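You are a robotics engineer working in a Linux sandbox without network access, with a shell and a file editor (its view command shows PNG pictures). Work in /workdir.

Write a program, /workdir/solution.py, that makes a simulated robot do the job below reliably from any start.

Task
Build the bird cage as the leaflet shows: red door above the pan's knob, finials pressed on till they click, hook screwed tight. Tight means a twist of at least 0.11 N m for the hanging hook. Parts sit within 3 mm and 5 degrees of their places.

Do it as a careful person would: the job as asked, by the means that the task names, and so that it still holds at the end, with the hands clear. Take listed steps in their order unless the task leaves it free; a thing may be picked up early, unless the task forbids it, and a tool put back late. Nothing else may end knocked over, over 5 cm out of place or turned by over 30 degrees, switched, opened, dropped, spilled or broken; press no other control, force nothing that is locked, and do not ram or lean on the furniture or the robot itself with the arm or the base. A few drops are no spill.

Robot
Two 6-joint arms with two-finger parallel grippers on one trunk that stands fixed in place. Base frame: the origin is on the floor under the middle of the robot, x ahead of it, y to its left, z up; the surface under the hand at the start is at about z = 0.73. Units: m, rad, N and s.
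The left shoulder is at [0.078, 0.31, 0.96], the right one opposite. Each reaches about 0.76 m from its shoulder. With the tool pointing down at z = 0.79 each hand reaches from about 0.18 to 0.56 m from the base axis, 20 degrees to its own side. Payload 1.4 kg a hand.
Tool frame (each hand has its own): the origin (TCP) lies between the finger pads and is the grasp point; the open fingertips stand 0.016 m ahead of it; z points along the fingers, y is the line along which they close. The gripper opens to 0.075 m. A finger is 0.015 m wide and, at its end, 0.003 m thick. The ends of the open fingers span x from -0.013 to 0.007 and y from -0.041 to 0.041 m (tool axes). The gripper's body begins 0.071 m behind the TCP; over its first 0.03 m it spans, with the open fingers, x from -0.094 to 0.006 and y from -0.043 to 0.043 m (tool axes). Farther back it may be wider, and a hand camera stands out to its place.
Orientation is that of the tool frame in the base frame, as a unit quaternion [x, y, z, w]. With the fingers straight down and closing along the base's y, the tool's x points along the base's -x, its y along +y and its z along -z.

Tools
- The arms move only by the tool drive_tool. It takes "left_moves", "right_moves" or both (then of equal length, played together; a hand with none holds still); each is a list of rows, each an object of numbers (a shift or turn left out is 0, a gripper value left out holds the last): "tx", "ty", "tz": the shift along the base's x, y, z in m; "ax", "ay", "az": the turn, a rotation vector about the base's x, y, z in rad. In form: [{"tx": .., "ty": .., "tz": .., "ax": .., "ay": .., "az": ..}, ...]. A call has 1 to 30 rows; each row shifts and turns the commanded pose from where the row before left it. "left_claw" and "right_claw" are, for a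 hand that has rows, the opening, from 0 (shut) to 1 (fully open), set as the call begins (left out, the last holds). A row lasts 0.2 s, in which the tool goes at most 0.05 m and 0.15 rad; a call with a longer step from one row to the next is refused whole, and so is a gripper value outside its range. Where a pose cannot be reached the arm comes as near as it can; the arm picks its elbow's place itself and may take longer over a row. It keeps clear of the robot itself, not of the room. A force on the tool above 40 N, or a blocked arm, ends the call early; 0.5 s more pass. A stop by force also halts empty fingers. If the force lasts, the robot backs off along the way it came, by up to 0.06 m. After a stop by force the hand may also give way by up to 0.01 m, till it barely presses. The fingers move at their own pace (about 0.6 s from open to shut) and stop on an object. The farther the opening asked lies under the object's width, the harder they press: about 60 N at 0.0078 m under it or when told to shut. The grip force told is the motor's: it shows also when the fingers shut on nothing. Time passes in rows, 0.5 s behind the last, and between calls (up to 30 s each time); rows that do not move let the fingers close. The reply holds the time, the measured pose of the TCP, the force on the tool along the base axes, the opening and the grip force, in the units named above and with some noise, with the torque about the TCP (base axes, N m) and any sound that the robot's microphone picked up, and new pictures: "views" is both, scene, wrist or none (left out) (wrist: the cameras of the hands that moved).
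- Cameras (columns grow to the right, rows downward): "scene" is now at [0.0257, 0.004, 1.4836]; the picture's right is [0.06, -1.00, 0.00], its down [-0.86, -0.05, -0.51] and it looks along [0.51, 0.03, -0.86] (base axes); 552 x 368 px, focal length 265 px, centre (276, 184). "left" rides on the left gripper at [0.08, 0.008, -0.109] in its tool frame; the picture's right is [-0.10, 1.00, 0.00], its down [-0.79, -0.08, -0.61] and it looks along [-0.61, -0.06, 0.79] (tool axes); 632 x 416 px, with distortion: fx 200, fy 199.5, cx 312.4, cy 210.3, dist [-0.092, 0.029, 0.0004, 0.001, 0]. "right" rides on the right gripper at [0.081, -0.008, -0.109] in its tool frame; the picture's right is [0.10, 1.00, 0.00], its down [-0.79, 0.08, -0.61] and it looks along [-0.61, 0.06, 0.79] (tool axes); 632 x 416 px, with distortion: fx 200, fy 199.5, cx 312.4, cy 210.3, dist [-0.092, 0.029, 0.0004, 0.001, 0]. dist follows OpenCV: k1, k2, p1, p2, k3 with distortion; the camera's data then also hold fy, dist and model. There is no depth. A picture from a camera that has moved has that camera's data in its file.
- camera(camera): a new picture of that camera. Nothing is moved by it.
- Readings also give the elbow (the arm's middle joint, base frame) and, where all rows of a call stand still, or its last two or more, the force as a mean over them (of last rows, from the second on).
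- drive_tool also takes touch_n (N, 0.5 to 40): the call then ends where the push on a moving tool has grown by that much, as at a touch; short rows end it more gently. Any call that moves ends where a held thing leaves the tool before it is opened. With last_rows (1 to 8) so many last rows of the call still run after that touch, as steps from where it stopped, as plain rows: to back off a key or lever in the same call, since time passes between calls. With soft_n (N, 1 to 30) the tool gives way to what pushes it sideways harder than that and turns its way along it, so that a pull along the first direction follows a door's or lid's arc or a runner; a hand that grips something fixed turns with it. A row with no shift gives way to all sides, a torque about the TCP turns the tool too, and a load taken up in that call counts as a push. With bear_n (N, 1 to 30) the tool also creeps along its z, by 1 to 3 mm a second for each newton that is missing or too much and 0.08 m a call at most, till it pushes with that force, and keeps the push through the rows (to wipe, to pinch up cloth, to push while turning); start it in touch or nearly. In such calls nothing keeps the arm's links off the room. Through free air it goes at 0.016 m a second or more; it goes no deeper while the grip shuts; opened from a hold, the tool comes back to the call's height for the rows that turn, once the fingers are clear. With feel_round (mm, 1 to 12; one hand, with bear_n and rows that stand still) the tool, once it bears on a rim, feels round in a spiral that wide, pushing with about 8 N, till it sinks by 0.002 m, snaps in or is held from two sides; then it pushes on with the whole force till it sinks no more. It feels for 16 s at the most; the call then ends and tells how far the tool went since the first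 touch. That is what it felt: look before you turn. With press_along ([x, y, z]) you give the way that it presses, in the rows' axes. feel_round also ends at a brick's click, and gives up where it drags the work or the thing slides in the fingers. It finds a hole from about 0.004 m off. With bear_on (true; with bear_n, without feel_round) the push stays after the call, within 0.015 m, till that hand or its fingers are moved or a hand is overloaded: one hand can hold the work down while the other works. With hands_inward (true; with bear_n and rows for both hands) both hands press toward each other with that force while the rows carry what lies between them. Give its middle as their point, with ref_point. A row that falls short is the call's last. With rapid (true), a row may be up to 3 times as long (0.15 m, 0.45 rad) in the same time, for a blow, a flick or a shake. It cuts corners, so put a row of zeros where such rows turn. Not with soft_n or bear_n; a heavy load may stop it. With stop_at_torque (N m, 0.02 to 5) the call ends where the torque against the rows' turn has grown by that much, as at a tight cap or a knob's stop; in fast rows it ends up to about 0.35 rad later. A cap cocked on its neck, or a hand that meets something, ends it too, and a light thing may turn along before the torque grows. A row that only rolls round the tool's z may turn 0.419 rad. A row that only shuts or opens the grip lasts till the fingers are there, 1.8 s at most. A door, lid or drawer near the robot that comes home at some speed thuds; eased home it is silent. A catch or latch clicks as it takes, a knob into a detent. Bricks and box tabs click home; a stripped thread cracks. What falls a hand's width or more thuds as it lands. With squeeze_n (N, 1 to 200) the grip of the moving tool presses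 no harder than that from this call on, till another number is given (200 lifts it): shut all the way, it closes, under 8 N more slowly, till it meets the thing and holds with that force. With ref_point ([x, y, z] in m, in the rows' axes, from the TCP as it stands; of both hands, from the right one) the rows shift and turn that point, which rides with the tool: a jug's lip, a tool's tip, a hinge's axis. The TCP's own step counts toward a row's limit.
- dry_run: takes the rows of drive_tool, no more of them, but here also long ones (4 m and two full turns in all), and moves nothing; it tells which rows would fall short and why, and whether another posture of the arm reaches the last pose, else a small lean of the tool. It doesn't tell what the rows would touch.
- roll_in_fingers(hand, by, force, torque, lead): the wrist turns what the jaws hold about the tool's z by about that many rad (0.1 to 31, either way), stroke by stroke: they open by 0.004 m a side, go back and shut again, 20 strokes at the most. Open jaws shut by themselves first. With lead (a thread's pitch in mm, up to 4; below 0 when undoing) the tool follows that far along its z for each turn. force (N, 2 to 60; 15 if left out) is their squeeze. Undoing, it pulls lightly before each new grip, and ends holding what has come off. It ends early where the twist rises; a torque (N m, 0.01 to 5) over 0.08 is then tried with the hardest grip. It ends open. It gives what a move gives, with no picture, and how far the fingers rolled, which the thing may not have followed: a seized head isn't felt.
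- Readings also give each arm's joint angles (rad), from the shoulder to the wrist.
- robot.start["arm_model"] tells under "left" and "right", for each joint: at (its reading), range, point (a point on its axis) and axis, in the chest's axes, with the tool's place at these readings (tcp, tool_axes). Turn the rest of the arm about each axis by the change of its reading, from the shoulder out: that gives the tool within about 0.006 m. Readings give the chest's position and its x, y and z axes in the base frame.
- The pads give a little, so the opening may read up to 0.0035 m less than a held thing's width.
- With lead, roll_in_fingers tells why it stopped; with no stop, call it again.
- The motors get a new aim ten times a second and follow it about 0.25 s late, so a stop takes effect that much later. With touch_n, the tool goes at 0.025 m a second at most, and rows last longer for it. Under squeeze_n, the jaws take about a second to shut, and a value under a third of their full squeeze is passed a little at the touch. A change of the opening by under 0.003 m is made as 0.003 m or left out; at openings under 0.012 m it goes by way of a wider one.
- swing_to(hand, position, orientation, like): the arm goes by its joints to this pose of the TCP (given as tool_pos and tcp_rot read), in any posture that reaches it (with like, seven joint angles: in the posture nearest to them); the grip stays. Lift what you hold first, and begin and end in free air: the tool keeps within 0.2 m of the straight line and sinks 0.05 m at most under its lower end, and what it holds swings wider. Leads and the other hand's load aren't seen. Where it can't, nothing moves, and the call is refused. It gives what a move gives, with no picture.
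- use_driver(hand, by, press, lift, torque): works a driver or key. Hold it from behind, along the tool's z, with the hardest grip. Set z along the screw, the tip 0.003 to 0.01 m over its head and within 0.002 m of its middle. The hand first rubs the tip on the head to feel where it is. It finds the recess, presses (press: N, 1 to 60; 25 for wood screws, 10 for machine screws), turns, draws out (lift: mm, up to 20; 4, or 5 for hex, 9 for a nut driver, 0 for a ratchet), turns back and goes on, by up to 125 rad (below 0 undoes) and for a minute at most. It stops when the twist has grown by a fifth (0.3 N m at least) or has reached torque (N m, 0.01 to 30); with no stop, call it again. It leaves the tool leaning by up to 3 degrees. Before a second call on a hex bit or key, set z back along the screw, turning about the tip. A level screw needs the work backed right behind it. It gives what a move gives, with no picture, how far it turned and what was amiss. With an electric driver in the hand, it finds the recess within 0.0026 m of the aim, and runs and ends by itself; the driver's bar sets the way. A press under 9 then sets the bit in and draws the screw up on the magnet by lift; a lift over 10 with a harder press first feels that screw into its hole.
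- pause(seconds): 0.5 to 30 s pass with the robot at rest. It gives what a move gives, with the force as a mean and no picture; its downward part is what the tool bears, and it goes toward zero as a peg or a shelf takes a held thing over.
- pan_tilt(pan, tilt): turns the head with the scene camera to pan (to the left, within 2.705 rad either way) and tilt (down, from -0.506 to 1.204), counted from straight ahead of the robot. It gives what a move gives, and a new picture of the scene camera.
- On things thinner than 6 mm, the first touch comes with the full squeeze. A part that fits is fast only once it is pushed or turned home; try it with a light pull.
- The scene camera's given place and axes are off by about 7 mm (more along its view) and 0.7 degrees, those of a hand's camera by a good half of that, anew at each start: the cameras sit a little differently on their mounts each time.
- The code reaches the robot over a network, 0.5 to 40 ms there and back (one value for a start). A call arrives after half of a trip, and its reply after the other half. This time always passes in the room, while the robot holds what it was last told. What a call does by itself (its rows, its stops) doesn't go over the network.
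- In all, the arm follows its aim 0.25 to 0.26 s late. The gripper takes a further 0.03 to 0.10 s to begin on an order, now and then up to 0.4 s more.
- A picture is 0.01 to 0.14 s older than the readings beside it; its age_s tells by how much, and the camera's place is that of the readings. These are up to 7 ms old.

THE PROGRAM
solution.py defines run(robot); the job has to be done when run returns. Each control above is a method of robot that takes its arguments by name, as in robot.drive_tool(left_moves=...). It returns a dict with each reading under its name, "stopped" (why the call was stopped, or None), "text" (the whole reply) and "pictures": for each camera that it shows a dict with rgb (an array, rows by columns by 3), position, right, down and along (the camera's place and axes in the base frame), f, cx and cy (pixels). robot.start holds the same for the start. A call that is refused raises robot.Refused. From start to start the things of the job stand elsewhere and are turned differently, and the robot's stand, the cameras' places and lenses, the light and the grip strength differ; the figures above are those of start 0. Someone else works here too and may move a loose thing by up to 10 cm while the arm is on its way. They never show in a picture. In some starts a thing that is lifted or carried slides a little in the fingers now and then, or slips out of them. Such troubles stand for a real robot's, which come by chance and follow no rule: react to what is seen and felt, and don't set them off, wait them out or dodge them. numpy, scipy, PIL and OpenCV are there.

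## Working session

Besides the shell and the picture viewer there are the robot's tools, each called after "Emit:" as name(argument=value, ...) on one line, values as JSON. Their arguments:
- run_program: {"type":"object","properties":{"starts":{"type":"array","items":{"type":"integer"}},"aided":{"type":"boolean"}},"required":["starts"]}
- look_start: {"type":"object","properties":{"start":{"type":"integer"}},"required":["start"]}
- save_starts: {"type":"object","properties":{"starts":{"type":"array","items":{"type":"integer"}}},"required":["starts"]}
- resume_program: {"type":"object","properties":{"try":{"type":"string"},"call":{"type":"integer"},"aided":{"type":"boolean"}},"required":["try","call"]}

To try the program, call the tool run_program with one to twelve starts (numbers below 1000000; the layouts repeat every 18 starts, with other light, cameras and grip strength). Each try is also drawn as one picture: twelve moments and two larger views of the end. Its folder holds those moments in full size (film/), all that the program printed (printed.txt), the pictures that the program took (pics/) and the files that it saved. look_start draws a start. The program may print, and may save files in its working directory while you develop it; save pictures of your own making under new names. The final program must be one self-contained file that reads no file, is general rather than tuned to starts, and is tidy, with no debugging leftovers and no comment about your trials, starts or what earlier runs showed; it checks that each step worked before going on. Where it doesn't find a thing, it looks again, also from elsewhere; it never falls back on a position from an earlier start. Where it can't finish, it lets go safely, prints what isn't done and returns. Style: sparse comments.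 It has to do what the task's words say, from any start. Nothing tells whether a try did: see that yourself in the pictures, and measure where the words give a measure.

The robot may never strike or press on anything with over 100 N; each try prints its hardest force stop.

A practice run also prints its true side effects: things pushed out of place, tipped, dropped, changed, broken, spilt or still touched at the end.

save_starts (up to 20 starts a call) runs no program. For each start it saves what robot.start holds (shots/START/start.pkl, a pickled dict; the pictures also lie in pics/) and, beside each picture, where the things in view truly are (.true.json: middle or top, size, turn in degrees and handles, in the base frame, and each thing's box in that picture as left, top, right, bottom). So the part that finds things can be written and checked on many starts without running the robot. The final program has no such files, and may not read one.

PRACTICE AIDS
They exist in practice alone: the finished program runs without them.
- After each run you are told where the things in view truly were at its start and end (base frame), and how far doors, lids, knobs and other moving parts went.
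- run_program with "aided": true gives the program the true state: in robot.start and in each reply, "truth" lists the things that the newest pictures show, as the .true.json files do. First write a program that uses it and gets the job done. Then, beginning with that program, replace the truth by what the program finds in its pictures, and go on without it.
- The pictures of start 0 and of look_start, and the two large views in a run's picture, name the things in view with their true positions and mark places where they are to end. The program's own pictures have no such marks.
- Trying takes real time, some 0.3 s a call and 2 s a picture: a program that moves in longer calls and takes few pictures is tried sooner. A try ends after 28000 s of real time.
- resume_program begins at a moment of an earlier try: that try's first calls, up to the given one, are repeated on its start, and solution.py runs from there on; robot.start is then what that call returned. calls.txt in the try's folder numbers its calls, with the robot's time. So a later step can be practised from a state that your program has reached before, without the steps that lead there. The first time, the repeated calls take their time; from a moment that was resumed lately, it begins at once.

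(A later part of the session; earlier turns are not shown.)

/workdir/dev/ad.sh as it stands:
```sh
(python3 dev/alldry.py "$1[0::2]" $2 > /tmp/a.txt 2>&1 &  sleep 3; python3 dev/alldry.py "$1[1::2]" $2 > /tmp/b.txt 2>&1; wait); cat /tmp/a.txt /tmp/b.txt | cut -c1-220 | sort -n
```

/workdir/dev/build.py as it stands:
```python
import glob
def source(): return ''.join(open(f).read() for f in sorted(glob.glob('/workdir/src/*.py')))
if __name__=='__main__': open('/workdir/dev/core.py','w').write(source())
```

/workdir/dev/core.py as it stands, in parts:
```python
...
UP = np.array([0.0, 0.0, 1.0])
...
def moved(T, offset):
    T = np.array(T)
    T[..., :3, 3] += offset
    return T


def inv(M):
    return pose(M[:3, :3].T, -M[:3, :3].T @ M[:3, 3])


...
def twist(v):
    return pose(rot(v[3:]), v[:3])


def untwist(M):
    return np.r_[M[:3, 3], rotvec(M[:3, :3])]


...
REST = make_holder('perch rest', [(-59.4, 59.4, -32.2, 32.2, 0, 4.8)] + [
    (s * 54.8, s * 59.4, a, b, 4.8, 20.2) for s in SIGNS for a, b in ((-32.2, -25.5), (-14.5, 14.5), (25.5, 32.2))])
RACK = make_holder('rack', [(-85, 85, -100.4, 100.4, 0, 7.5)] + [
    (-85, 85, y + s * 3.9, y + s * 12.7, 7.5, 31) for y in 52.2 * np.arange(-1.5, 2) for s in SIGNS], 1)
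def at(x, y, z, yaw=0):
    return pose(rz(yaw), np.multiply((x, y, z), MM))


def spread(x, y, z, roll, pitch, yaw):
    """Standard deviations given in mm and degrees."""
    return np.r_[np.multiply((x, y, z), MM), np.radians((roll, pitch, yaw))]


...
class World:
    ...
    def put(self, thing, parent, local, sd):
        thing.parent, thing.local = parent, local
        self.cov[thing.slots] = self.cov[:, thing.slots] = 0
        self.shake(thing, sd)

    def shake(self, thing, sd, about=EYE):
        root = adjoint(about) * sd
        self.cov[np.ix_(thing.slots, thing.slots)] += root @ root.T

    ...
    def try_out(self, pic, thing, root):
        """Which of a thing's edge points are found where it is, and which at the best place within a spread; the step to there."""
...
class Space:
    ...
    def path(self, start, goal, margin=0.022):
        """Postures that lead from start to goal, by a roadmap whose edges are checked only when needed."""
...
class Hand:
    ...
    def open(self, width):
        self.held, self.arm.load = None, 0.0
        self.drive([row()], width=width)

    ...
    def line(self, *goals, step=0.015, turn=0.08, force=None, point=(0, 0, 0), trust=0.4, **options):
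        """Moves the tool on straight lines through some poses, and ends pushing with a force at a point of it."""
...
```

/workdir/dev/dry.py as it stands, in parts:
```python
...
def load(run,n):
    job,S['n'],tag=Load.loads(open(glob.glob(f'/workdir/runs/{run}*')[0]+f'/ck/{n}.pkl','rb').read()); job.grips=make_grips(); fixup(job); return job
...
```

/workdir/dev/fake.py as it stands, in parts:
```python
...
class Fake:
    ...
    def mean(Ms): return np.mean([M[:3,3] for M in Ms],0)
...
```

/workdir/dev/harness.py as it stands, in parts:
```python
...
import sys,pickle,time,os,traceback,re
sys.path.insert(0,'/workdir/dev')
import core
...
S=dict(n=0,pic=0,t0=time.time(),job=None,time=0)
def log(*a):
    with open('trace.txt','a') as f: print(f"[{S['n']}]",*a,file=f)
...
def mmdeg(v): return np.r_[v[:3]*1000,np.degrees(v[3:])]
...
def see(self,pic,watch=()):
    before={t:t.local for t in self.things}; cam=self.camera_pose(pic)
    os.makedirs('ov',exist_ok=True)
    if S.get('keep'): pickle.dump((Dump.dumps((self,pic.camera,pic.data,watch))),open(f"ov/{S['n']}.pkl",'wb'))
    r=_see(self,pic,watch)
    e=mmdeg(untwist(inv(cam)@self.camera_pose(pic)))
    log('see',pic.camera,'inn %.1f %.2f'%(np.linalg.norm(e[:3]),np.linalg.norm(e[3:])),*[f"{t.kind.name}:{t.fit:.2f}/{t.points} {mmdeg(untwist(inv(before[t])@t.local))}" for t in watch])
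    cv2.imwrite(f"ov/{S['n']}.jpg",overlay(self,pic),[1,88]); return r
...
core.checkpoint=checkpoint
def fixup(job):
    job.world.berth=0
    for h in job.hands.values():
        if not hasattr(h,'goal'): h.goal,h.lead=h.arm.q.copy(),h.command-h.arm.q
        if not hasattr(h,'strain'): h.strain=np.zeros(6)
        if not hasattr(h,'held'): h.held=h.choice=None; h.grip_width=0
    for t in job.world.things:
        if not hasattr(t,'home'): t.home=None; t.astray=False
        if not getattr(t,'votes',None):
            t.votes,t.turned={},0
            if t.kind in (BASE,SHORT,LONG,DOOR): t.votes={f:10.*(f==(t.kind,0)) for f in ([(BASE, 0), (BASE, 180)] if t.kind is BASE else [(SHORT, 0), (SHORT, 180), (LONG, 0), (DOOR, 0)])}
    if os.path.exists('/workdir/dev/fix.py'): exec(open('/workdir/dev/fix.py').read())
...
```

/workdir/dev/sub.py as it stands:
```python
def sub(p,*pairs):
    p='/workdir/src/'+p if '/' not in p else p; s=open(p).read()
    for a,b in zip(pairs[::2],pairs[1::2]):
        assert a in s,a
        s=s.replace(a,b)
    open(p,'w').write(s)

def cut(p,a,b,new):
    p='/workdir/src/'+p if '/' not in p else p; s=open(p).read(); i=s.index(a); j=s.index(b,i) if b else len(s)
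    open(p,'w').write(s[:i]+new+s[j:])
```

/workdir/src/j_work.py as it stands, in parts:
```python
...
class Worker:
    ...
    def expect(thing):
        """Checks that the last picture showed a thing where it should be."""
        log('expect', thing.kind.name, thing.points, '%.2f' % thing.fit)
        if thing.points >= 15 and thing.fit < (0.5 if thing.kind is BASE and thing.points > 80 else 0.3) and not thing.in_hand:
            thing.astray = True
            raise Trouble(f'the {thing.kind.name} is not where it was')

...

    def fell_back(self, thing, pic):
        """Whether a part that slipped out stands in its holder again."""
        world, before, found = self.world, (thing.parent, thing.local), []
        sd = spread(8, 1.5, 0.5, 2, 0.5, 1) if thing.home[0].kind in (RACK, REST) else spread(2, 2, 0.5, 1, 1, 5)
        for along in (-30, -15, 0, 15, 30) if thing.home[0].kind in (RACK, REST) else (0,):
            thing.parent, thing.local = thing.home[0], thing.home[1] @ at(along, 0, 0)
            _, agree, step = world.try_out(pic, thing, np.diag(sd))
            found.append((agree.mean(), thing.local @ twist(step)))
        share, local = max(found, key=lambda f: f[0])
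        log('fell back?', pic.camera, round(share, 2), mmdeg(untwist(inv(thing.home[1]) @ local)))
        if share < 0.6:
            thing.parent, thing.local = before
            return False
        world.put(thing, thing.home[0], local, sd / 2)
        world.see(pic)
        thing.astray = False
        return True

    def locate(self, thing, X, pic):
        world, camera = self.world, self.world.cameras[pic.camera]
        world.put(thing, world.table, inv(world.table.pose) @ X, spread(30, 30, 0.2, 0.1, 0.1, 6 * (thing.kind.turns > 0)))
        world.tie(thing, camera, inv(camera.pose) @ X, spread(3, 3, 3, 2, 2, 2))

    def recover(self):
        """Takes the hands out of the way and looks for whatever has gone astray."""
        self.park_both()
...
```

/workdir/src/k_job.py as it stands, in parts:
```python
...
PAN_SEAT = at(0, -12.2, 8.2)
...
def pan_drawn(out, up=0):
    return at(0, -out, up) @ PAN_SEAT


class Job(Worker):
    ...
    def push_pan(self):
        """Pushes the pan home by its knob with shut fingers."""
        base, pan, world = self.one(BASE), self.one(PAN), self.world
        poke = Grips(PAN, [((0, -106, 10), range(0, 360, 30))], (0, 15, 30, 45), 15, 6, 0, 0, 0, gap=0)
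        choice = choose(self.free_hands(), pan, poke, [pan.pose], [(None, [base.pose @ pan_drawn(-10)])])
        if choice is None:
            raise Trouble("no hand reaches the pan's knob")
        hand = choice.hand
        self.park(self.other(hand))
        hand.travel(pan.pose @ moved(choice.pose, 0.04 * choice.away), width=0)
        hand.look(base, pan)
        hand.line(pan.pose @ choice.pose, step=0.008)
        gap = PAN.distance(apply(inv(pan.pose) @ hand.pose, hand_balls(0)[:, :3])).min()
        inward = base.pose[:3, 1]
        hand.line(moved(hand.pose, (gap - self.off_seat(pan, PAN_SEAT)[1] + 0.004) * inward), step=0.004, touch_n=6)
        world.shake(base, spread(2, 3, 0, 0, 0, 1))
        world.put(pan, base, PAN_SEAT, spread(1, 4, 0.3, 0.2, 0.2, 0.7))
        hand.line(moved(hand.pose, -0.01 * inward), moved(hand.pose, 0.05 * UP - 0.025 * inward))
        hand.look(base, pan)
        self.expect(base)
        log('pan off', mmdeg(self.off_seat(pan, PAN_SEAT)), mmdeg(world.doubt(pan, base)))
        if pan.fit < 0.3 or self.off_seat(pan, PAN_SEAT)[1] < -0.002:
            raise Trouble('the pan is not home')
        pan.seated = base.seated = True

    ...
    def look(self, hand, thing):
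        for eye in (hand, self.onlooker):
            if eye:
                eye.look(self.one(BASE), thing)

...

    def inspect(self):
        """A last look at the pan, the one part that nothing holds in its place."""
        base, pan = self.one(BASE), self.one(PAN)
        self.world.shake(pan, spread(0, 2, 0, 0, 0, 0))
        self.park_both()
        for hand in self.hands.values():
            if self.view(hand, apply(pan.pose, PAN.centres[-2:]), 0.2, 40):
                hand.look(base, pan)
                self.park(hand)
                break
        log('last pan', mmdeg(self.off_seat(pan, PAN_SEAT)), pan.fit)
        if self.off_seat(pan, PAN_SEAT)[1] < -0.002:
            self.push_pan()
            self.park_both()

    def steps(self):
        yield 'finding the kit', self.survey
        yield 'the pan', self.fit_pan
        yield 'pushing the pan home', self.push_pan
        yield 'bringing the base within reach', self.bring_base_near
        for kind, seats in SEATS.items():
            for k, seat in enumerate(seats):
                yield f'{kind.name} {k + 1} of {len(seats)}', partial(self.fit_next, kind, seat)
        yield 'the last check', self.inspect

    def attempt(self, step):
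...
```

```bash
cd /workdir; cat > /tmp/e.py <<'E'
import sys; sys.path.insert(0,'/workdir/dev')
from sub import *
sub('k_job.py',"range(0, 360, 30))], (0, 15, 30, 45), 15, 6","range(0, 360, 15))], (0, 15, 30, 45), 15, 6",
"""        world.shake(base, spread(2, 3, 0, 0, 0, 1))
        world.put(pan, base, PAN_SEAT, spread(1, 4, 0.3, 0.2, 0.2, 0.7))
        hand.line(moved(hand.pose, -0.01 * inward), moved(hand.pose, 0.05 * UP - 0.025 * inward))
        hand.look(base, pan)
        self.expect(base)
""","""        world.shake(base, spread(2, 3, 0, 0, 0, 1))
        world.put(pan, base, PAN_SEAT, spread(1, 4, 0.3, 0.2, 0.2, 0.7))
        hand.line(moved(hand.pose, -0.01 * inward), moved(hand.pose, 0.05 * UP - 0.025 * inward))
        hand.look(base, pan)
        self.expect(base)
        if pan.fit < 0.5:
            self.guess(hand.picture, pan, base, [pan_drawn(out) for out in range(0, 45, 8)], spread(1, 4, 0.3, 0.2, 0.2, 0.7))
""",
"""        yield 'bringing the base within reach', self.bring_base_near
""","""        yield 'bringing the base within reach', self.bring_base_near
        yield 'the pan, which creeps as the base slides', self.push_pan
""","""        yield 'the last check', self.inspect
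""","")
cut('k_job.py',"    def inspect(self):","    def steps(self):","")
cut('j_work.py',"    def fell_back(self","    def locate(self",'''    def fell_back(self, thing, pic):
        """Whether a part that slipped out stands in its holder again."""
        holder, local = thing.home
        if holder.kind in (RACK, REST):
            return self.guess(pic, thing, holder, [local @ at(x, 0, 0) for x in range(-30, 31, 15)], spread(8, 1.5, 0.5, 2, 0.5, 1))
        return self.guess(pic, thing, holder, [local], spread(2, 2, 0.5, 1, 1, 5))

    def guess(self, pic, thing, parent, places, sd):
        """Tries a thing at some places on a parent, and takes the best if the picture bears it out."""
        world, before, found = self.world, (thing.parent, thing.local), []
        for place in places:
            thing.parent, thing.local = parent, place
            _, agree, step = world.try_out(pic, thing, np.diag(sd))
            found.append((agree.mean(), place @ twist(step)))
        share, local = max(found, key=lambda f: f[0])
        log('guess', thing.kind.name, pic.camera, round(share, 2), mmdeg(untwist(inv(places[0]) @ local)))
        if share < 0.6:
            thing.parent, thing.local = before
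            return False
        world.put(thing, parent, local, sd / 2)
        world.see(pic)
        thing.astray = False
        return True

''')
sub('/workdir/dev/harness.py',"def fixup(job):","""def truth_of(job):
    out=[]
    for t in (S.get('truth') or {}).get('things',[]) if isinstance(S.get('truth'),dict) else (S.get('truth') or []):
        out.append('%s %s %s'%(t['name'],np.round(np.array(t['centre'])*1000).astype(int).tolist(),t.get('size')))
    return out
_fa=Worker.find_again
def fa(self,thing,pic):
    r=_fa(self,thing,pic)
    if pic.camera=='scene': log('truth',[l for l in truth_of(self) if thing.kind.name.split()[-1] in l])
    return r
Worker.find_again=fa
def fixup(job):""")
E
python3 /tmp/e.py; python3 dev/build.py; python3 - <<'E'
import json,glob
f=glob.glob('/workdir/shots/0/pics/*scene*.true.json')[0]; d=json.load(open(f)); print(d.keys()); 
for t in d['things']: print(t)
E
bash dev/ad.sh "range(18)" 5
```

```text
dict_keys(['time_s', 'things'])
{'name': 'cage base', 'centre': [0.592, 0.08, 0.753], 'size': [0.206, 0.166, 0.046], 'yaw': -90.0, 'tilt': 0, 'foot_top_z': [0.73, 0.776], 'box': [226, 129, 291, 178]}
{'name': 'sliding pan', 'centre': [0.409, 0.091, 0.739], 'size': [0.17, 0.165, 0.019], 'yaw': 1.0, 'tilt': 0, 'foot_top_z': [0.73, 0.749], 'box': [223, 178, 278, 229]}
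{'name': 'floor grate', 'centre': [0.368, -0.203, 0.739], 'size': [0.152, 0.116, 0.018], 'yaw': 93.0, 'tilt': 0, 'foot_top_z': [0.73, 0.748], 'box': [320, 202, 375, 238]}
{'name': 'feed cup', 'centre': [0.374, -0.381, 0.745], 'size': [0.036, 0.034, 0.03], 'yaw': 128.0, 'tilt': 0, 'foot_top_z': [0.73, 0.76], 'box': [399, 212, 414, 226]}
{'name': 'feed cup', 'centre': [0.521, -0.424, 0.745], 'size': [0.036, 0.034, 0.03], 'yaw': 93.0, 'tilt': 0, 'foot_top_z': [0.73, 0.76], 'box': [404, 172, 418, 185]}
{'name': 'grooved post', 'centre': [0.401, 0.41, 0.832], 'size': [0.022, 0.022, 0.193], 'yaw': -84.0, 'tilt': 0, 'foot_top_z': [0.736, 0.929], 'box': [120, 164, 151, 198]}
{'name': 'grooved post', 'centre': [0.406, 0.358, 0.832], 'size': [0.022, 0.022, 0.193], 'yaw': -84.0, 'tilt': 0, 'foot_top_z': [0.736, 0.929], 'box': [141, 163, 168, 197]}
{'name': 'grooved post', 'centre': [0.411, 0.307, 0.832], 'size': [0.022, 0.022, 0.193], 'yaw': -84.0, 'tilt': 0, 'foot_top_z': [0.736, 0.929], 'box': [161, 163, 186, 197]}
{'name': 'grooved post', 'centre': [0.417, 0.255, 0.832], 'size': [0.022, 0.022, 0.193], 'yaw': -84.0, 'tilt': 0, 'foot_top_z': [0.736, 0.929], 'box': [181, 162, 202, 196]}
{'name': 'door panel', 'centre': [0.584, 0.517, 0.807], 'size': [0.167, 0.006, 0.139], 'yaw': 16.0, 'tilt': 0, 'foot_top_z': [0.738, 0.877], 'box': [113, 105, 136, 170]}
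{'name': 'plain long panel', 'centre': [0.599, 0.467, 0.807], 'size': [0.167, 0.006, 0.139], 'yaw': 16.0, 'tilt': 0, 'foot_top_z': [0.738, 0.877], 'box': [132, 103, 150, 165]}
{'name': 'short panel', 'centre': [0.612, 0.423, 0.807], 'size': [0.127, 0.018, 0.139], 'yaw': 16.0, 'tilt': 0, 'foot_top_z': [0.738, 0.877], 'box': [150, 105, 166, 160]}
{'name': 'short panel', 'centre': [0.626, 0.373, 0.807], 'size': [0.127, 0.018, 0.139], 'yaw': 16.0, 'tilt': 0, 'foot_top_z': [0.738, 0.877], 'box': [167, 102, 182, 158]}
{'name': 'perch', 'centre': [0.564, 0.288, 0.751], 'size': [0.01, 0.01, 0.172], 'yaw': -81.0, 'tilt': 90, 'foot_top_z': [0.745, 0.757], 'box': [196, 137, 202, 179]}
{'name': 'perch', 'centre': [0.57, 0.248, 0.751], 'size': [0.01, 0.01, 0.172], 'yaw': -81.0, 'tilt': 90, 'foot_top_z': [0.745, 0.757], 'box': [209, 137, 213, 178]}
{'name': 'cage roof', 'centre': [0.554, -0.162, 0.759], 'size': [0.206, 0.166, 0.059], 'yaw': -84.0, 'tilt': 0, 'foot_top_z': [0.73, 0.789], 'box': [298, 149, 365, 192]}
0 ok 14s base [420.  60.] -75 ease 0.35 [(np.float64(0.2), np.float64(0.2), np.float64(0.2))] slides 6 picks 1  told 2 relays 0 low []
1 ok 16s base [380.  50.] -75 ease 0.46 [(np.float64(0.34), np.float64(0.34), np.float64(0.34))] slides 4 picks 2 early told 2 relays 0 low []
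2 ok 29s base [400.  30.] -83 ease 0.44 [(np.float64(0.32), np.float64(0.32), np.float64(0.32))] slides 20 picks 2 early told 2 relays 0 low []
3 ok 29s base [380.  50.] -75 ease 0.46 [(np.float64(0.34), np.float64(0.34), np.float64(0.34))] slides 4 picks 2 early told 2 relays 0 low []
4 ok 35s base [400.  30.] -83 ease 0.44 [(np.float64(0.32), np.float64(0.37), np.float64(0.32))] slides 5 picks 1  told 2 relays 0 low []
5 ok 18s base [370.  40.] -75 ease 0.46 [(np.float64(0.35), np.float64(0.35), np.float64(0.35))] slides 5 picks 1  told 2 relays 0 low []
6 ok 17s base [400.  30.] -83 ease 0.44 [(np.float64(0.32), np.float64(0.32), np.float64(0.32))] slides 5 picks 1  told 2 relays 0 low []
7 ok 13s base [400.  60.] -75 ease 0.39 [(np.float64(0.27), np.float64(0.31), np.float64(0.27))] slides 5 picks 1  told 2 relays 0 low []
8 ok 17s base [370. -70.] -98 ease 0.43 [(np.float64(-0.14), np.float64(-0.14), np.float64(-0.14))] slides 5 picks 1  told 2 relays 0 low []
9 ok 21s base [370. -30.] -98 ease 0.42 [(np.float64(0.21), np.float64(0.21), np.float64(0.21))] slides 5 picks 2  told 2 relays 0 low []
10 ok 18s base [370. -20.] -90 ease 0.43 [(np.float64(0.32), np.float64(0.32), np.float64(0.32))] slides 6 picks 2 early told 2 relays 0 low []
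11 ok 14s base [380.  50.] -75 ease 0.46 [(np.float64(0.35), np.float64(0.35), np.float64(0.35))] slides 4 picks 1  told 2 relays 0 low []
12 ok 14s base [370. -20.] -97 ease 0.39 [(np.float64(0.18), np.float64(0.18), np.float64(0.18))] slides 5 picks 1  told 2 relays 0 low []
13 ok 16s base [410. 110.] -75 ease 0.14 [(np.float64(-0.18), np.float64(-0.18), np.float64(-0.18))] slides 4 picks 2 early told 2 relays 0 low []
14 ok 16s base [370.  10.] -83 ease 0.39 [(np.float64(0.3), np.float64(0.3), np.float64(0.3))] slides 5 picks 2 early told 2 relays 0 low []
15 ok 11s base [380. -20.] -90 ease 0.41 [(np.float64(0.29), np.float64(0.29), np.float64(0.29))] slides 6 picks 1  told 2 relays 0 low []
16 ok 16s base [370. -30.] -98 ease 0.42 [(np.float64(0.21), np.float64(0.21), np.float64(0.21))] slides 5 picks 1  told 2 relays 0 low []
17 ok 12s base [430.  50.] -83 ease 0.33 [(np.float64(0.1), np.float64(0.1), np.float64(0.1))] slides 6 picks 1  told 2 relays 0 low []
```

```bash
cd /workdir; echo "dict(stop=23)" > dev/cfg.txt; python3 dev/build.py; rm -rf runs/00* runs/01[0-8]*/ov runs/01[0-8]*/pics; df -h . | tail -1
```

```text
/dev/vda        252G  8.9G   73G  11% /
```

Emit:
run_program(starts=[36,37,38,39,40,41,42,43,44,45,46,47], aided=true)

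```text
start 36: the program ran to its end; ended at 743 s after 508 calls; force stops 0; side effects: cage front is still touched; picture: runs/023_start36/film.png
truly, at the start (base frame, m): cage base middle [0.592, 0.08, 0.753], turned -90.0 degrees; sliding pan middle [0.409, 0.091, 0.739], turned 1.0 degrees; floor grate middle [0.368, -0.203, 0.739], turned 93.0 degrees; feed cup middle [0.374, -0.381, 0.745], turned 128.0 degrees; feed cup middle [0.521, -0.424, 0.745], turned 93.0 degrees; grooved post middle [0.401, 0.41, 0.832], turned -84.0 degrees; grooved post middle [0.406, 0.358, 0.832], turned -84.0 degrees; grooved post middle [0.411, 0.307, 0.832], turned -84.0 degrees; grooved post middle [0.417, 0.255, 0.832], turned -84.0 degrees; door panel middle [0.584, 0.517, 0.807], turned 16.0 degrees; plain long panel middle [0.599, 0.467, 0.807], turned 16.0 degrees; short panel middle [0.612, 0.423, 0.807], turned 16.0 degrees; short panel middle [0.626, 0.373, 0.807], turned 16.0 degrees; perch middle [0.564, 0.288, 0.751], turned -81.0 degrees; perch middle [0.57, 0.248, 0.751], turned -81.0 degrees; cage roof middle [0.554, -0.162, 0.759], turned -84.0 degrees
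truly, at the end (base frame, m): cage base middle [0.409, 0.041, 0.753], turned -81.0 degrees; sliding pan middle [0.385, 0.036, 0.747], turned -81.0 degrees; floor grate middle [0.408, 0.041, 0.776], turned 99.0 degrees; feed cup middle [0.402, 0.08, 0.79], turned -89.0 degrees; feed cup middle [0.415, 0.001, 0.79], turned -83.0 degrees; grooved post middle [0.326, 0.119, 0.84], turned 99.0 degrees; grooved post middle [0.354, -0.059, 0.84], turned 99.0 degrees; grooved post middle [0.464, 0.141, 0.84], turned -171.0 degrees; grooved post middle [0.492, -0.037, 0.84], turned -171.0 degrees; door panel middle [0.488, -0.049, 1.01], turned -171.0 degrees; plain long panel middle [0.618, 0.306, 0.807], turned -12.0 degrees; short panel middle [0.609, 0.261, 0.807], turned -12.0 degrees; short panel middle [0.396, 0.124, 0.845], turned -171.0 degrees; perch middle [0.553, 0.165, 0.751], turned -118.0 degrees; perch middle [0.536, 0.129, 0.751], turned -118.0 degrees; cage roof middle [0.554, -0.162, 0.759], turned -84.0 degrees
in attempt
    return step()
  File "/workdir/dev/core.py", line 2485, in fit_next
    {PERCH: self.fit_perch, HOOK: self.fit_hook}.get(kind, self.fit)(thing, seat)
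    ~~~~~~~~~~~~~~~~~~~~~~~~~~~~~~~~~~~~~~~~~~~~~~~~~~~~~~~~~~~~~~~~^^^^^^^^^^^^^
  File "/workdir/dev/core.py", line 2261, in fit
    raise Trouble(f'the {thing.kind.name} does not go in')
core.Trouble: the short panel does not go in

start 37: the program ran to its end; ended at 845 s after 561 calls; force stops 0; side effects: none; picture: runs/023_start37/film.png
truly, at the start (base frame, m): cage base middle [0.492, 0.08, 0.753], turned -90.0 degrees; sliding pan middle [0.31, 0.075, 0.739], turned 4.0 degrees; floor grate middle [0.284, -0.114, 0.739], turned -95.0 degrees; feed cup middle [0.34, -0.237, 0.745], turned 9.0 degrees; feed cup middle [0.261, -0.246, 0.745], turned -140.0 degrees; grooved post middle [0.273, 0.413, 0.832], turned -85.0 degrees; grooved post middle [0.277, 0.361, 0.832], turned -85.0 degrees; grooved post middle [0.282, 0.309, 0.832], turned -85.0 degrees; grooved post middle [0.287, 0.257, 0.832], turned -85.0 degrees; door panel middle [0.449, 0.514, 0.807], turned 29.0 degrees; plain long panel middle [0.474, 0.468, 0.807], turned 29.0 degrees; short panel middle [0.496, 0.428, 0.807], turned 29.0 degrees; short panel middle [0.521, 0.382, 0.807], turned 29.0 degrees; perch middle [0.428, 0.266, 0.751], turned -80.0 degrees; perch middle [0.435, 0.226, 0.751], turned -80.0 degrees; cage roof middle [0.494, -0.159, 0.759], turned -86.0 degrees
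truly, at the end (base frame, m): cage base middle [0.377, 0.051, 0.753], turned -75.0 degrees; sliding pan middle [0.354, 0.043, 0.747], turned -75.0 degrees; floor grate middle [0.378, 0.051, 0.776], turned 105.0 degrees; feed cup middle [0.366, 0.09, 0.79], turned -111.0 degrees; feed cup middle [0.388, 0.011, 0.79], turned 68.0 degrees; grooved post middle [0.286, 0.12, 0.84], turned 105.0 degrees; grooved post middle [0.333, -0.054, 0.84], turned 106.0 degrees; grooved post middle [0.421, 0.157, 0.84], turned -165.0 degrees; grooved post middle [0.468, -0.017, 0.84], turned -164.0 degrees; door panel middle [0.309, 0.033, 0.845], turned -75.0 degrees; plain long panel middle [0.444, 0.07, 0.845], turned -75.0 degrees; short panel middle [0.4, -0.029, 0.845], turned 15.0 degrees; short panel middle [0.356, 0.133, 0.845], turned -165.0 degrees; perch middle [0.35, 0.045, 0.867], turned -165.0 degrees; perch middle [0.405, 0.059, 0.867], turned -165.0 degrees; cage roof middle [0.377, 0.051, 0.945], turned -74.0 degrees

start 38: the program ran to its end; ended at 240 s after 211 calls; force stops 0; side effects: cage tray is still touched; picture: runs/023_start38/film.png
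truly, at the start (base frame, m): cage base middle [0.596, 0.061, 0.753], turned 178.0 degrees; sliding pan middle [0.371, 0.069, 0.739], turned -1.0 degrees; floor grate middle [0.374, -0.135, 0.739], turned -97.0 degrees; feed cup middle [0.306, -0.292, 0.745], turned 28.0 degrees; feed cup middle [0.507, -0.474, 0.745], turned -28.0 degrees; grooved post middle [0.367, 0.469, 0.832], turned -102.0 degrees; grooved post middle [0.357, 0.418, 0.832], turned -102.0 degrees; grooved post middle [0.346, 0.368, 0.832], turned -102.0 degrees; grooved post middle [0.335, 0.317, 0.832], turned -102.0 degrees; door panel middle [0.553, 0.481, 0.807], turned -15.0 degrees; plain long panel middle [0.539, 0.431, 0.807], turned -15.0 degrees; short panel middle [0.527, 0.387, 0.807], turned -15.0 degrees; short panel middle [0.514, 0.336, 0.807], turned -15.0 degrees; perch middle [0.552, 0.234, 0.751], turned -103.0 degrees; perch middle [0.543, 0.195, 0.751], turned -103.0 degrees; cage roof middle [0.549, -0.209, 0.759], turned -92.0 degrees
truly, at the end (base frame, m): cage base middle [0.658, 0.039, 0.753], turned 85.0 degrees; sliding pan middle [0.479, 0.055, 0.746], turned -95.0 degrees; floor grate middle [0.374, -0.135, 0.739], turned -97.0 degrees; feed cup middle [0.306, -0.292, 0.745], turned 28.0 degrees; feed cup middle [0.507, -0.474, 0.745], turned -28.0 degrees; grooved post middle [0.367, 0.469, 0.832], turned -102.0 degrees; grooved post middle [0.346, 0.368, 0.832], turned -102.0 degrees; grooved post middle [0.335, 0.317, 0.832], turned -102.0 degrees; door panel middle [0.553, 0.481, 0.807], turned -15.0 degrees; plain long panel middle [0.539, 0.431, 0.807], turned -15.0 degrees; short panel middle [0.527, 0.387, 0.807], turned -15.0 degrees; short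 panel middle [0.514, 0.336, 0.807], turned -15.0 degrees; perch middle [0.552, 0.234, 0.751], turned -103.0 degrees; perch middle [0.543, 0.195, 0.751], turned -103.0 degrees; cage roof middle [0.549, -0.209, 0.759], turned -92.0 degrees; finial middle [0.458, -0.367, 0.753], turned -91.0 degrees
ck (most recent call last):
  File "solution.py", line 13, in run
    job.k=k; job.attempt(step); job.k=k+1; checkpoint(job,f'step {k} done')
             ~~~~~~~~~~~^^^^^^
  File "/workdir/dev/core.py", line 2503, in attempt
    return step()
  File "/workdir/dev/core.py", line 2194, in fit_pan
    raise Trouble('the pan does not go into its slot')
core.Trouble: the pan does not go into its slot

start 39: the program ran to its end; ended at 497 s after 282 calls; force stops 0; side effects: none; picture: runs/023_start39/film.png
truly, at the start (base frame, m): cage base middle [0.492, 0.08, 0.753], turned -90.0 degrees; sliding pan middle [0.311, 0.083, 0.739], turned 1.0 degrees; floor grate middle [0.272, -0.113, 0.739], turned 87.0 degrees; feed cup middle [0.332, -0.255, 0.745], turned -8.0 degrees; feed cup middle [0.305, -0.41, 0.745], turned 2.0 degrees; grooved post middle [0.319, 0.533, 0.832], turned -101.0 degrees; grooved post middle [0.309, 0.482, 0.832], turned -101.0 degrees; grooved post middle [0.3, 0.431, 0.832], turned -101.0 degrees; grooved post middle [0.29, 0.38, 0.832], turned -101.0 degrees; door panel middle [0.48, 0.533, 0.807], turned 13.0 degrees; plain long panel middle [0.492, 0.483, 0.807], turned 13.0 degrees; short panel middle [0.502, 0.438, 0.807], turned 13.0 degrees; short panel middle [0.514, 0.387, 0.807], turned 13.0 degrees; perch middle [0.58, 0.284, 0.751], turned -112.0 degrees; perch middle [0.565, 0.247, 0.751], turned -112.0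 degrees; cage roof middle [0.487, -0.171, 0.759], turned -88.0 degrees
truly, at the end (base frame, m): cage base middle [0.367, 0.044, 0.753], turned -74.0 degrees; sliding pan middle [0.344, 0.037, 0.747], turned -74.0 degrees; floor grate middle [0.367, 0.043, 0.776], turned -74.0 degrees; feed cup middle [0.356, 0.081, 0.79], turned -24.0 degrees; feed cup middle [0.379, 0.004, 0.79], turned 122.0 degrees; grooved post middle [0.275, 0.111, 0.84], turned 105.0 degrees; grooved post middle [0.325, -0.062, 0.84], turned 105.0 degrees; grooved post middle [0.41, 0.149, 0.84], turned 104.0 degrees; grooved post middle [0.459, -0.024, 0.84], turned 106.0 degrees; door panel middle [0.48, 0.533, 0.807], turned 13.0 degrees; plain long panel middle [0.492, 0.483, 0.807], turned 13.0 degrees; short panel middle [0.502, 0.438, 0.807], turned 13.0 degrees; short panel middle [0.345, 0.312, 0.749], turned 85.0 degrees; perch middle [0.58, 0.284, 0.751], turned -112.0 degrees; perch middle [0.565, 0.247, 0.751], turned -112.0 degrees; cage roof middle [0.487, -0.171, 0.759], turned -88.0 degrees
"solution.py", line 13, in run
    job.k=k; job.attempt(step); job.k=k+1; checkpoint(job,f'step {k} done')
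             ~~~~~~~~~~~^^^^^^
  File "/workdir/dev/core.py", line 2502, in attempt
    self.recover()
    ~~~~~~~~~~~~^^
  File "/workdir/dev/core.py", line 1955, in recover
    raise Trouble(f'the {thing.kind.name} is nowhere to be seen')
core.Trouble: the short panel is nowhere to be seen

start 40: the program ran to its end; ended at 830 s after 546 calls; force stops 0; side effects: none; picture: runs/023_start40/film.png
truly, at the start (base frame, m): cage base middle [0.544, 0.032, 0.753], turned -90.0 degrees; sliding pan middle [0.356, 0.019, 0.739], turned -1.0 degrees; floor grate middle [0.343, -0.203, 0.739], turned 78.0 degrees; feed cup middle [0.492, -0.453, 0.745], turned 63.0 degrees; feed cup middle [0.326, -0.435, 0.745], turned -89.0 degrees; grooved post middle [0.32, 0.407, 0.832], turned -98.0 degrees; grooved post middle [0.313, 0.356, 0.832], turned -98.0 degrees; grooved post middle [0.306, 0.304, 0.832], turned -98.0 degrees; grooved post middle [0.3, 0.253, 0.832], turned -98.0 degrees; door panel middle [0.574, 0.471, 0.807], turned -1.0 degrees; plain long panel middle [0.573, 0.419, 0.807], turned -1.0 degrees; short panel middle [0.572, 0.373, 0.807], turned -1.0 degrees; short panel middle [0.571, 0.321, 0.807], turned -1.0 degrees; perch middle [0.588, 0.231, 0.751], turned -113.0 degrees; perch middle [0.572, 0.194, 0.751], turned -113.0 degrees; cage roof middle [0.546, -0.223, 0.759], turned -81.0 degrees
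truly, at the end (base frame, m): cage base middle [0.382, 0.051, 0.753], turned -75.0 degrees; sliding pan middle [0.358, 0.044, 0.747], turned -75.0 degrees; floor grate middle [0.382, 0.05, 0.776], turned 105.0 degrees; feed cup middle [0.371, 0.088, 0.79], turned 61.0 degrees; grooved post middle [0.291, 0.12, 0.84], turned 105.0 degrees; grooved post middle [0.338, -0.054, 0.84], turned 105.0 degrees; grooved post middle [0.426, 0.156, 0.84], turned 105.0 degrees; grooved post middle [0.473, -0.018, 0.84], turned -165.0 degrees; door panel middle [0.315, 0.033, 0.845], turned -75.0 degrees; plain long panel middle [0.45, 0.069, 0.845], turned -75.0 degrees; short panel middle [0.404, -0.03, 0.845], turned 15.0 degrees; short panel middle [0.361, 0.132, 0.845], turned -165.0 degrees; perch middle [0.355, 0.044, 0.867], turned -165.0 degrees; perch middle [0.409, 0.059, 0.867], turned -165.0 degrees; cage roof middle [0.383, 0.05, 0.945], turned -75.0 degrees; finial middle [0.473, -0.018, 0.94], turned -31.0 degrees

start 41: the program ran to its end; ended at 842 s after 557 calls; force stops 0; side effects: none; picture: runs/023_start41/film.png
truly, at the start (base frame, m): cage base middle [0.492, 0.08, 0.753], turned -90.0 degrees; sliding pan middle [0.307, 0.058, 0.739], turned 1.0 degrees; floor grate middle [0.326, -0.203, 0.739], turned -92.0 degrees; feed cup middle [0.426, -0.415, 0.745], turned 30.0 degrees; feed cup middle [0.266, -0.328, 0.745], turned 176.0 degrees; grooved post middle [0.311, 0.489, 0.832], turned -104.0 degrees; grooved post middle [0.298, 0.438, 0.832], turned -104.0 degrees; grooved post middle [0.286, 0.388, 0.832], turned -104.0 degrees; grooved post middle [0.274, 0.337, 0.832], turned -100.0 degrees; door panel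 middle [0.527, 0.496, 0.807], turned -5.0 degrees; plain long panel middle [0.522, 0.444, 0.807], turned -5.0 degrees; short panel middle [0.518, 0.399, 0.807], turned -5.0 degrees; short panel middle [0.513, 0.347, 0.807], turned -5.0 degrees; perch middle [0.55, 0.267, 0.751], turned -103.0 degrees; perch middle [0.541, 0.228, 0.751], turned -103.0 degrees; cage roof middle [0.513, -0.174, 0.759], turned -93.0 degrees
truly, at the end (base frame, m): cage base middle [0.392, 0.047, 0.753], turned -75.0 degrees; sliding pan middle [0.369, 0.039, 0.747], turned -75.0 degrees; floor grate middle [0.392, 0.047, 0.776], turned -75.0 degrees; feed cup middle [0.381, 0.085, 0.79], turned -3.0 degrees; grooved post middle [0.301, 0.115, 0.84], turned 105.0 degrees; grooved post middle [0.348, -0.058, 0.84], turned 104.0 degrees; grooved post middle [0.436, 0.152, 0.84], turned 105.0 degrees; grooved post middle [0.483, -0.021, 0.841], turned 106.0 degrees; door panel middle [0.325, 0.029, 0.845], turned -75.0 degrees; plain long panel middle [0.459, 0.066, 0.845], turned -75.0 degrees; short panel middle [0.413, -0.034, 0.845], turned 15.0 degrees; short panel middle [0.371, 0.129, 0.845], turned -165.0 degrees; perch middle [0.364, 0.042, 0.867], turned -165.0 degrees; perch middle [0.418, 0.056, 0.867], turned -165.0 degrees; cage roof middle [0.391, 0.047, 0.946], turned -75.0 degrees; finial middle [0.483, -0.021, 0.94], turned 17.0 degrees

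start 42: the program ran to its end; ended at 846 s after 578 calls; force stops 0; side effects: none; picture: runs/023_start42/film.png
truly, at the start (base frame, m): cage base middle [0.542, 0.03, 0.753], turned -90.0 degrees; sliding pan middle [0.355, 0.01, 0.739], turned 1.0 degrees; floor grate middle [0.338, -0.211, 0.739], turned -86.0 degrees; feed cup middle [0.322, -0.476, 0.745], turned -14.0 degrees; feed cup middle [0.526, -0.459, 0.745], turned 169.0 degrees; grooved post middle [0.37, 0.333, 0.832], turned -93.0 degrees; grooved post middle [0.367, 0.281, 0.832], turned -93.0 degrees; grooved post middle [0.365, 0.229, 0.832], turned -93.0 degrees; grooved post middle [0.362, 0.177, 0.832], turned -93.0 degrees; door panel middle [0.531, 0.455, 0.807], turned 15.0 degrees; plain long panel middle [0.544, 0.405, 0.807], turned 15.0 degrees; short panel middle [0.555, 0.36, 0.807], turned 15.0 degrees; short panel middle [0.568, 0.31, 0.807], turned 15.0 degrees; perch middle [0.577, 0.209, 0.751], turned -91.0 degrees; perch middle [0.577, 0.169, 0.751], turned -91.0 degrees; cage roof middle [0.514, -0.219, 0.759], turned -93.0 degrees
truly, at the end (base frame, m): cage base middle [0.39, 0.023, 0.753], turned -84.0 degrees; sliding pan middle [0.366, 0.022, 0.747], turned -84.0 degrees; floor grate middle [0.39, 0.023, 0.776], turned -84.0 degrees; feed cup middle [0.393, -0.016, 0.79], turned 66.0 degrees; feed cup middle [0.385, 0.062, 0.79], turned -111.0 degrees; grooved post middle [0.311, 0.105, 0.841], turned -174.0 degrees; grooved post middle [0.33, -0.074, 0.84], turned -174.0 degrees; grooved post middle [0.451, 0.12, 0.84], turned -174.0 degrees; grooved post middle [0.47, -0.059, 0.841], turned -174.0 degrees; door panel middle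 [0.321, 0.015, 0.845], turned -84.0 degrees; plain long panel middle [0.461, 0.031, 0.845], turned -84.0 degrees; short panel middle [0.399, -0.061, 0.845], turned 6.0 degrees; short panel middle [0.383, 0.107, 0.845], turned -174.0 degrees; perch middle [0.363, 0.019, 0.867], turned -174.0 degrees; perch middle [0.419, 0.026, 0.867], turned -174.0 degrees; cage roof middle [0.39, 0.023, 0.946], turned -84.0 degrees

start 43: the program ran to its end; ended at 850 s after 564 calls; force stops 0; side effects: none; picture: runs/023_start43/film.png
truly, at the start (base frame, m): cage base middle [0.542, 0.08, 0.753], turned -90.0 degrees; sliding pan middle [0.368, 0.073, 0.739], turned 0.0 degrees; floor grate middle [0.371, -0.152, 0.739], turned -85.0 degrees; feed cup middle [0.302, -0.419, 0.745], turned -175.0 degrees; feed cup middle [0.38, -0.277, 0.745], turned -4.0 degrees; grooved post middle [0.359, 0.376, 0.832], turned -97.0 degrees; grooved post middle [0.352, 0.324, 0.832], turned -97.0 degrees; grooved post middle [0.346, 0.273, 0.832], turned -97.0 degrees; grooved post middle [0.339, 0.221, 0.832], turned -97.0 degrees; door panel middle [0.579, 0.488, 0.807], turned 2.0 degrees; plain long panel middle [0.58, 0.436, 0.807], turned 2.0 degrees; short panel middle [0.582, 0.39, 0.807], turned 2.0 degrees; short panel middle [0.583, 0.338, 0.807], turned 2.0 degrees; perch middle [0.605, 0.262, 0.751], turned -86.0 degrees; perch middle [0.608, 0.222, 0.751], turned -86.0 degrees; cage roof middle [0.564, -0.152, 0.759], turned -90.0 degrees
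truly, at the end (base frame, m): cage base middle [0.394, 0.053, 0.753], turned -75.0 degrees; sliding pan middle [0.37, 0.048, 0.747], turned -75.0 degrees; floor grate middle [0.395, 0.052, 0.776], turned -75.0 degrees; feed cup middle [0.406, 0.014, 0.79], turned -40.0 degrees; feed cup middle [0.385, 0.09, 0.79], turned -3.0 degrees; grooved post middle [0.304, 0.123, 0.84], turned 104.0 degrees; grooved post middle [0.349, -0.052, 0.84], turned 104.0 degrees; grooved post middle [0.439, 0.158, 0.84], turned 105.0 degrees; grooved post middle [0.485, -0.016, 0.84], turned -165.0 degrees; door panel middle [0.326, 0.036, 0.845], turned -75.0 degrees; plain long panel middle [0.462, 0.071, 0.845], turned -75.0 degrees; short panel middle [0.416, -0.028, 0.845], turned 15.0 degrees; short panel middle [0.373, 0.135, 0.845], turned -166.0 degrees; perch middle [0.368, 0.047, 0.867], turned -165.0 degrees; perch middle [0.421, 0.062, 0.867], turned -165.0 degrees; cage roof middle [0.394, 0.053, 0.945], turned -75.0 degrees

start 44: the program ran to its end; ended at 805 s after 493 calls; force stops 0; side effects: none; picture: runs/023_start44/film.png
truly, at the start (base frame, m): cage base middle [0.492, -0.07, 0.753], turned -90.0 degrees; sliding pan middle [0.3, -0.079, 0.739], turned -175.0 degrees; floor grate middle [0.292, -0.258, 0.739], turned 173.0 degrees; feed cup middle [0.301, -0.368, 0.745], turned -104.0 degrees; feed cup middle [0.305, -0.554, 0.745], turned 103.0 degrees; grooved post middle [0.263, 0.268, 0.832], turned -88.0 degrees; grooved post middle [0.264, 0.216, 0.832], turned -89.0 degrees; grooved post middle [0.265, 0.164, 0.832], turned -89.0 degrees; grooved post middle [0.267, 0.112, 0.832], turned -89.0 degrees; door panel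 middle [0.491, 0.391, 0.807], turned 12.0 degrees; plain long panel middle [0.503, 0.34, 0.807], turned 12.0 degrees; short panel middle [0.513, 0.295, 0.807], turned 12.0 degrees; short panel middle [0.524, 0.244, 0.807], turned 12.0 degrees; perch middle [0.461, 0.108, 0.751], turned -94.0 degrees; perch middle [0.458, 0.068, 0.751], turned -94.0 degrees; cage roof middle [0.482, -0.309, 0.759], turned -94.0 degrees
truly, at the end (base frame, m): cage base middle [0.371, -0.077, 0.753], turned -98.0 degrees; sliding pan middle [0.347, -0.073, 0.747], turned -98.0 degrees; floor grate middle [0.372, -0.078, 0.776], turned -98.0 degrees; feed cup middle [0.377, -0.039, 0.79], turned 26.0 degrees; feed cup middle [0.366, -0.118, 0.79], turned -116.0 degrees; grooved post middle [0.313, 0.022, 0.84], turned -98.0 degrees; grooved post middle [0.289, -0.157, 0.84], turned -98.0 degrees; grooved post middle [0.453, 0.003, 0.84], turned 173.0 degrees; grooved post middle [0.428, -0.176, 0.84], turned 172.0 degrees; door panel middle [0.491, 0.393, 0.808], turned 12.0 degrees; plain long panel middle [0.312, 0.469, 0.752], turned 39.0 degrees; short panel middle [0.359, -0.16, 0.846], turned -8.0 degrees; short panel middle [0.381, 0.007, 0.846], turned 173.0 degrees; perch middle [0.342, -0.076, 0.867], turned 172.0 degrees; perch middle [0.398, -0.083, 0.867], turned -8.0 degrees; cage roof middle [0.482, -0.309, 0.759], turned -94.0 degrees
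"solution.py", line 13, in run
    job.k=k; job.attempt(step); job.k=k+1; checkpoint(job,f'step {k} done')
             ~~~~~~~~~~~^^^^^^
  File "/workdir/dev/core.py", line 2502, in attempt
    self.recover()
    ~~~~~~~~~~~~^^
  File "/workdir/dev/core.py", line 1955, in recover
    raise Trouble(f'the {thing.kind.name} is nowhere to be seen')
core.Trouble: the plain panel is nowhere to be seen

start 45: the program ran to its end; ended at 863 s after 569 calls; force stops 0; side effects: none; picture: runs/023_start45/film.png
truly, at the start (base frame, m): cage base middle [0.498, -0.026, 0.753], turned -90.0 degrees; sliding pan middle [0.312, -0.026, 0.739], turned 92.0 degrees; floor grate middle [0.294, -0.236, 0.739], turned -103.0 degrees; feed cup middle [0.3, -0.377, 0.745], turned 133.0 degrees; feed cup middle [0.231, -0.41, 0.745], turned 111.0 degrees; grooved post middle [0.249, 0.358, 0.832], turned -91.0 degrees; grooved post middle [0.25, 0.305, 0.832], turned -89.0 degrees; grooved post middle [0.25, 0.253, 0.832], turned -89.0 degrees; grooved post middle [0.251, 0.201, 0.832], turned -89.0 degrees; door panel middle [0.456, 0.421, 0.807], turned 5.0 degrees; plain long panel middle [0.461, 0.369, 0.807], turned 5.0 degrees; short panel middle [0.464, 0.324, 0.807], turned 5.0 degrees; short panel middle [0.469, 0.272, 0.807], turned 5.0 degrees; perch middle [0.41, 0.168, 0.751], turned -100.0 degrees; perch middle [0.403, 0.129, 0.751], turned -100.0 degrees; cage roof middle [0.48, -0.265, 0.759], turned -90.0 degrees
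truly, at the end (base frame, m): cage base middle [0.37, -0.026, 0.753], turned -91.0 degrees; sliding pan middle [0.345, -0.027, 0.747], turned -91.0 degrees; floor grate middle [0.369, -0.027, 0.776], turned -91.0 degrees; feed cup middle [0.369, 0.013, 0.79], turned -32.0 degrees; grooved post middle [0.302, 0.065, 0.84], turned 89.0 degrees; grooved post middle [0.298, -0.114, 0.84], turned 89.0 degrees; grooved post middle [0.442, 0.063, 0.84], turned 179.0 degrees; grooved post middle [0.438, -0.117, 0.84], turned 178.0 degrees; door panel middle [0.3, -0.024, 0.845], turned -91.0 degrees; plain long panel middle [0.44, -0.027, 0.845], turned -91.0 degrees; short panel middle [0.367, -0.109, 0.845], turned -1.0 degrees; short panel middle [0.372, 0.058, 0.845], turned 179.0 degrees; perch middle [0.341, -0.025, 0.867], turned 179.0 degrees; perch middle [0.397, -0.025, 0.867], turned 179.0 degrees; cage roof middle [0.369, -0.026, 0.945], turned -91.0 degrees; finial middle [0.302, 0.065, 0.94], turned 14.0 degrees

start 46: the program ran to its end; ended at 499 s after 341 calls; force stops 0; side effects: cage right is still touched; picture: runs/023_start46/film.png
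truly, at the start (base frame, m): cage base middle [0.542, -0.02, 0.753], turned -90.0 degrees; sliding pan middle [0.363, -0.012, 0.739], turned 1.0 degrees; floor grate middle [0.357, -0.216, 0.739], turned 73.0 degrees; feed cup middle [0.377, -0.512, 0.745], turned 5.0 degrees; feed cup middle [0.536, -0.515, 0.745], turned 11.0 degrees; grooved post middle [0.297, 0.298, 0.832], turned -87.0 degrees; grooved post middle [0.299, 0.246, 0.832], turned -87.0 degrees; grooved post middle [0.302, 0.194, 0.832], turned -87.0 degrees; grooved post middle [0.305, 0.142, 0.832], turned -87.0 degrees; door panel middle [0.509, 0.388, 0.807], turned 11.0 degrees; plain long panel middle [0.519, 0.337, 0.807], turned 11.0 degrees; short panel middle [0.528, 0.292, 0.807], turned 11.0 degrees; short panel middle [0.538, 0.241, 0.807], turned 11.0 degrees; perch middle [0.596, 0.161, 0.751], turned -85.0 degrees; perch middle [0.599, 0.121, 0.751], turned -85.0 degrees; cage roof middle [0.557, -0.27, 0.759], turned -89.0 degrees
truly, at the end (base frame, m): cage base middle [0.373, -0.024, 0.753], turned -96.0 degrees; sliding pan middle [0.348, -0.024, 0.747], turned -96.0 degrees; floor grate middle [0.373, -0.025, 0.776], turned 84.0 degrees; feed cup middle [0.369, -0.064, 0.79], turned 66.0 degrees; feed cup middle [0.377, 0.014, 0.79], turned 37.0 degrees; grooved post middle [0.312, 0.072, 0.84], turned -96.0 degrees; grooved post middle [0.294, -0.107, 0.84], turned -96.0 degrees; grooved post middle [0.451, 0.059, 0.84], turned 174.0 degrees; grooved post middle [0.433, -0.121, 0.84], turned 174.0 degrees; door panel middle [0.511, 0.382, 0.807], turned 10.0 degrees; plain long panel middle [0.521, 0.331, 0.807], turned 10.0 degrees; short panel middle [0.529,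 0.285, 0.807], turned 10.0 degrees; short panel middle [0.354, -0.313, 1.105], turned -178.0 degrees; perch middle [0.596, 0.161, 0.751], turned -85.0 degrees; perch middle [0.599, 0.121, 0.751], turned -85.0 degrees; cage roof middle [0.467, -0.252, 0.759], turned -101.0 degrees
r/dev/core.py", line 2248, in fit
    hand.travel(tool(way.depth + 0.03))
    ~~~~~~~~~~~^^^^^^^^^^^^^^^^^^^^^^^^
  File "/workdir/dev/core.py", line 1408, in travel
    self.go(self.arm.aim(T), **options)
    ~~~~~~~^^^^^^^^^^^^^^^^^^^^^^^^^^^^
  File "/workdir/dev/core.py", line 1396, in go
    raise Trouble(f'no clear way for the {self.side} hand')
core.Trouble: no clear way for the right hand

start 47: the program ran to its end; ended at 798 s after 544 calls; force stops 0; side effects: none; picture: runs/023_start47/film.png
truly, at the start (base frame, m): cage base middle [0.492, 0.08, 0.753], turned -90.0 degrees; sliding pan middle [0.307, 0.069, 0.739], turned 2.0 degrees; floor grate middle [0.313, -0.192, 0.739], turned -74.0 degrees; feed cup middle [0.566, -0.367, 0.745], turned -144.0 degrees; feed cup middle [0.377, -0.427, 0.745], turned -31.0 degrees; grooved post middle [0.264, 0.386, 0.832], turned -70.0 degrees; grooved post middle [0.282, 0.337, 0.832], turned -69.0 degrees; grooved post middle [0.3, 0.289, 0.832], turned -70.0 degrees; grooved post middle [0.319, 0.24, 0.832], turned -70.0 degrees; door panel middle [0.554, 0.506, 0.807], turned 12.0 degrees; plain long panel middle [0.564, 0.455, 0.807], turned 12.0 degrees; short panel middle [0.574, 0.41, 0.807], turned 12.0 degrees; short panel middle [0.584, 0.359, 0.807], turned 12.0 degrees; perch middle [0.481, 0.266, 0.751], turned -80.0 degrees; perch middle [0.488, 0.227, 0.751], turned -80.0 degrees;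 cage roof middle [0.502, -0.171, 0.759], turned -96.0 degrees
truly, at the end (base frame, m): cage base middle [0.391, 0.048, 0.753], turned -75.0 degrees; sliding pan middle [0.368, 0.04, 0.747], turned -75.0 degrees; floor grate middle [0.391, 0.049, 0.776], turned -74.0 degrees; feed cup middle [0.379, 0.087, 0.79], turned -159.0 degrees; feed cup middle [0.4, 0.01, 0.79], turned 165.0 degrees; grooved post middle [0.299, 0.117, 0.841], turned 105.0 degrees; grooved post middle [0.347, -0.057, 0.84], turned -75.0 degrees; grooved post middle [0.435, 0.154, 0.84], turned -75.0 degrees; grooved post middle [0.482, -0.02, 0.84], turned -164.0 degrees; door panel middle [0.323, 0.03, 0.845], turned -75.0 degrees; plain long panel middle [0.458, 0.067, 0.845], turned -75.0 degrees; short panel middle [0.412, -0.033, 0.845], turned 15.0 degrees; short panel middle [0.369, 0.129, 0.845], turned -165.0 degrees; perch middle [0.362, 0.043, 0.867], turned -165.0 degrees; perch middle [0.417, 0.057, 0.867], turned -165.0 degrees; cage roof middle [0.391, 0.048, 0.946], turned -75.0 degrees
```

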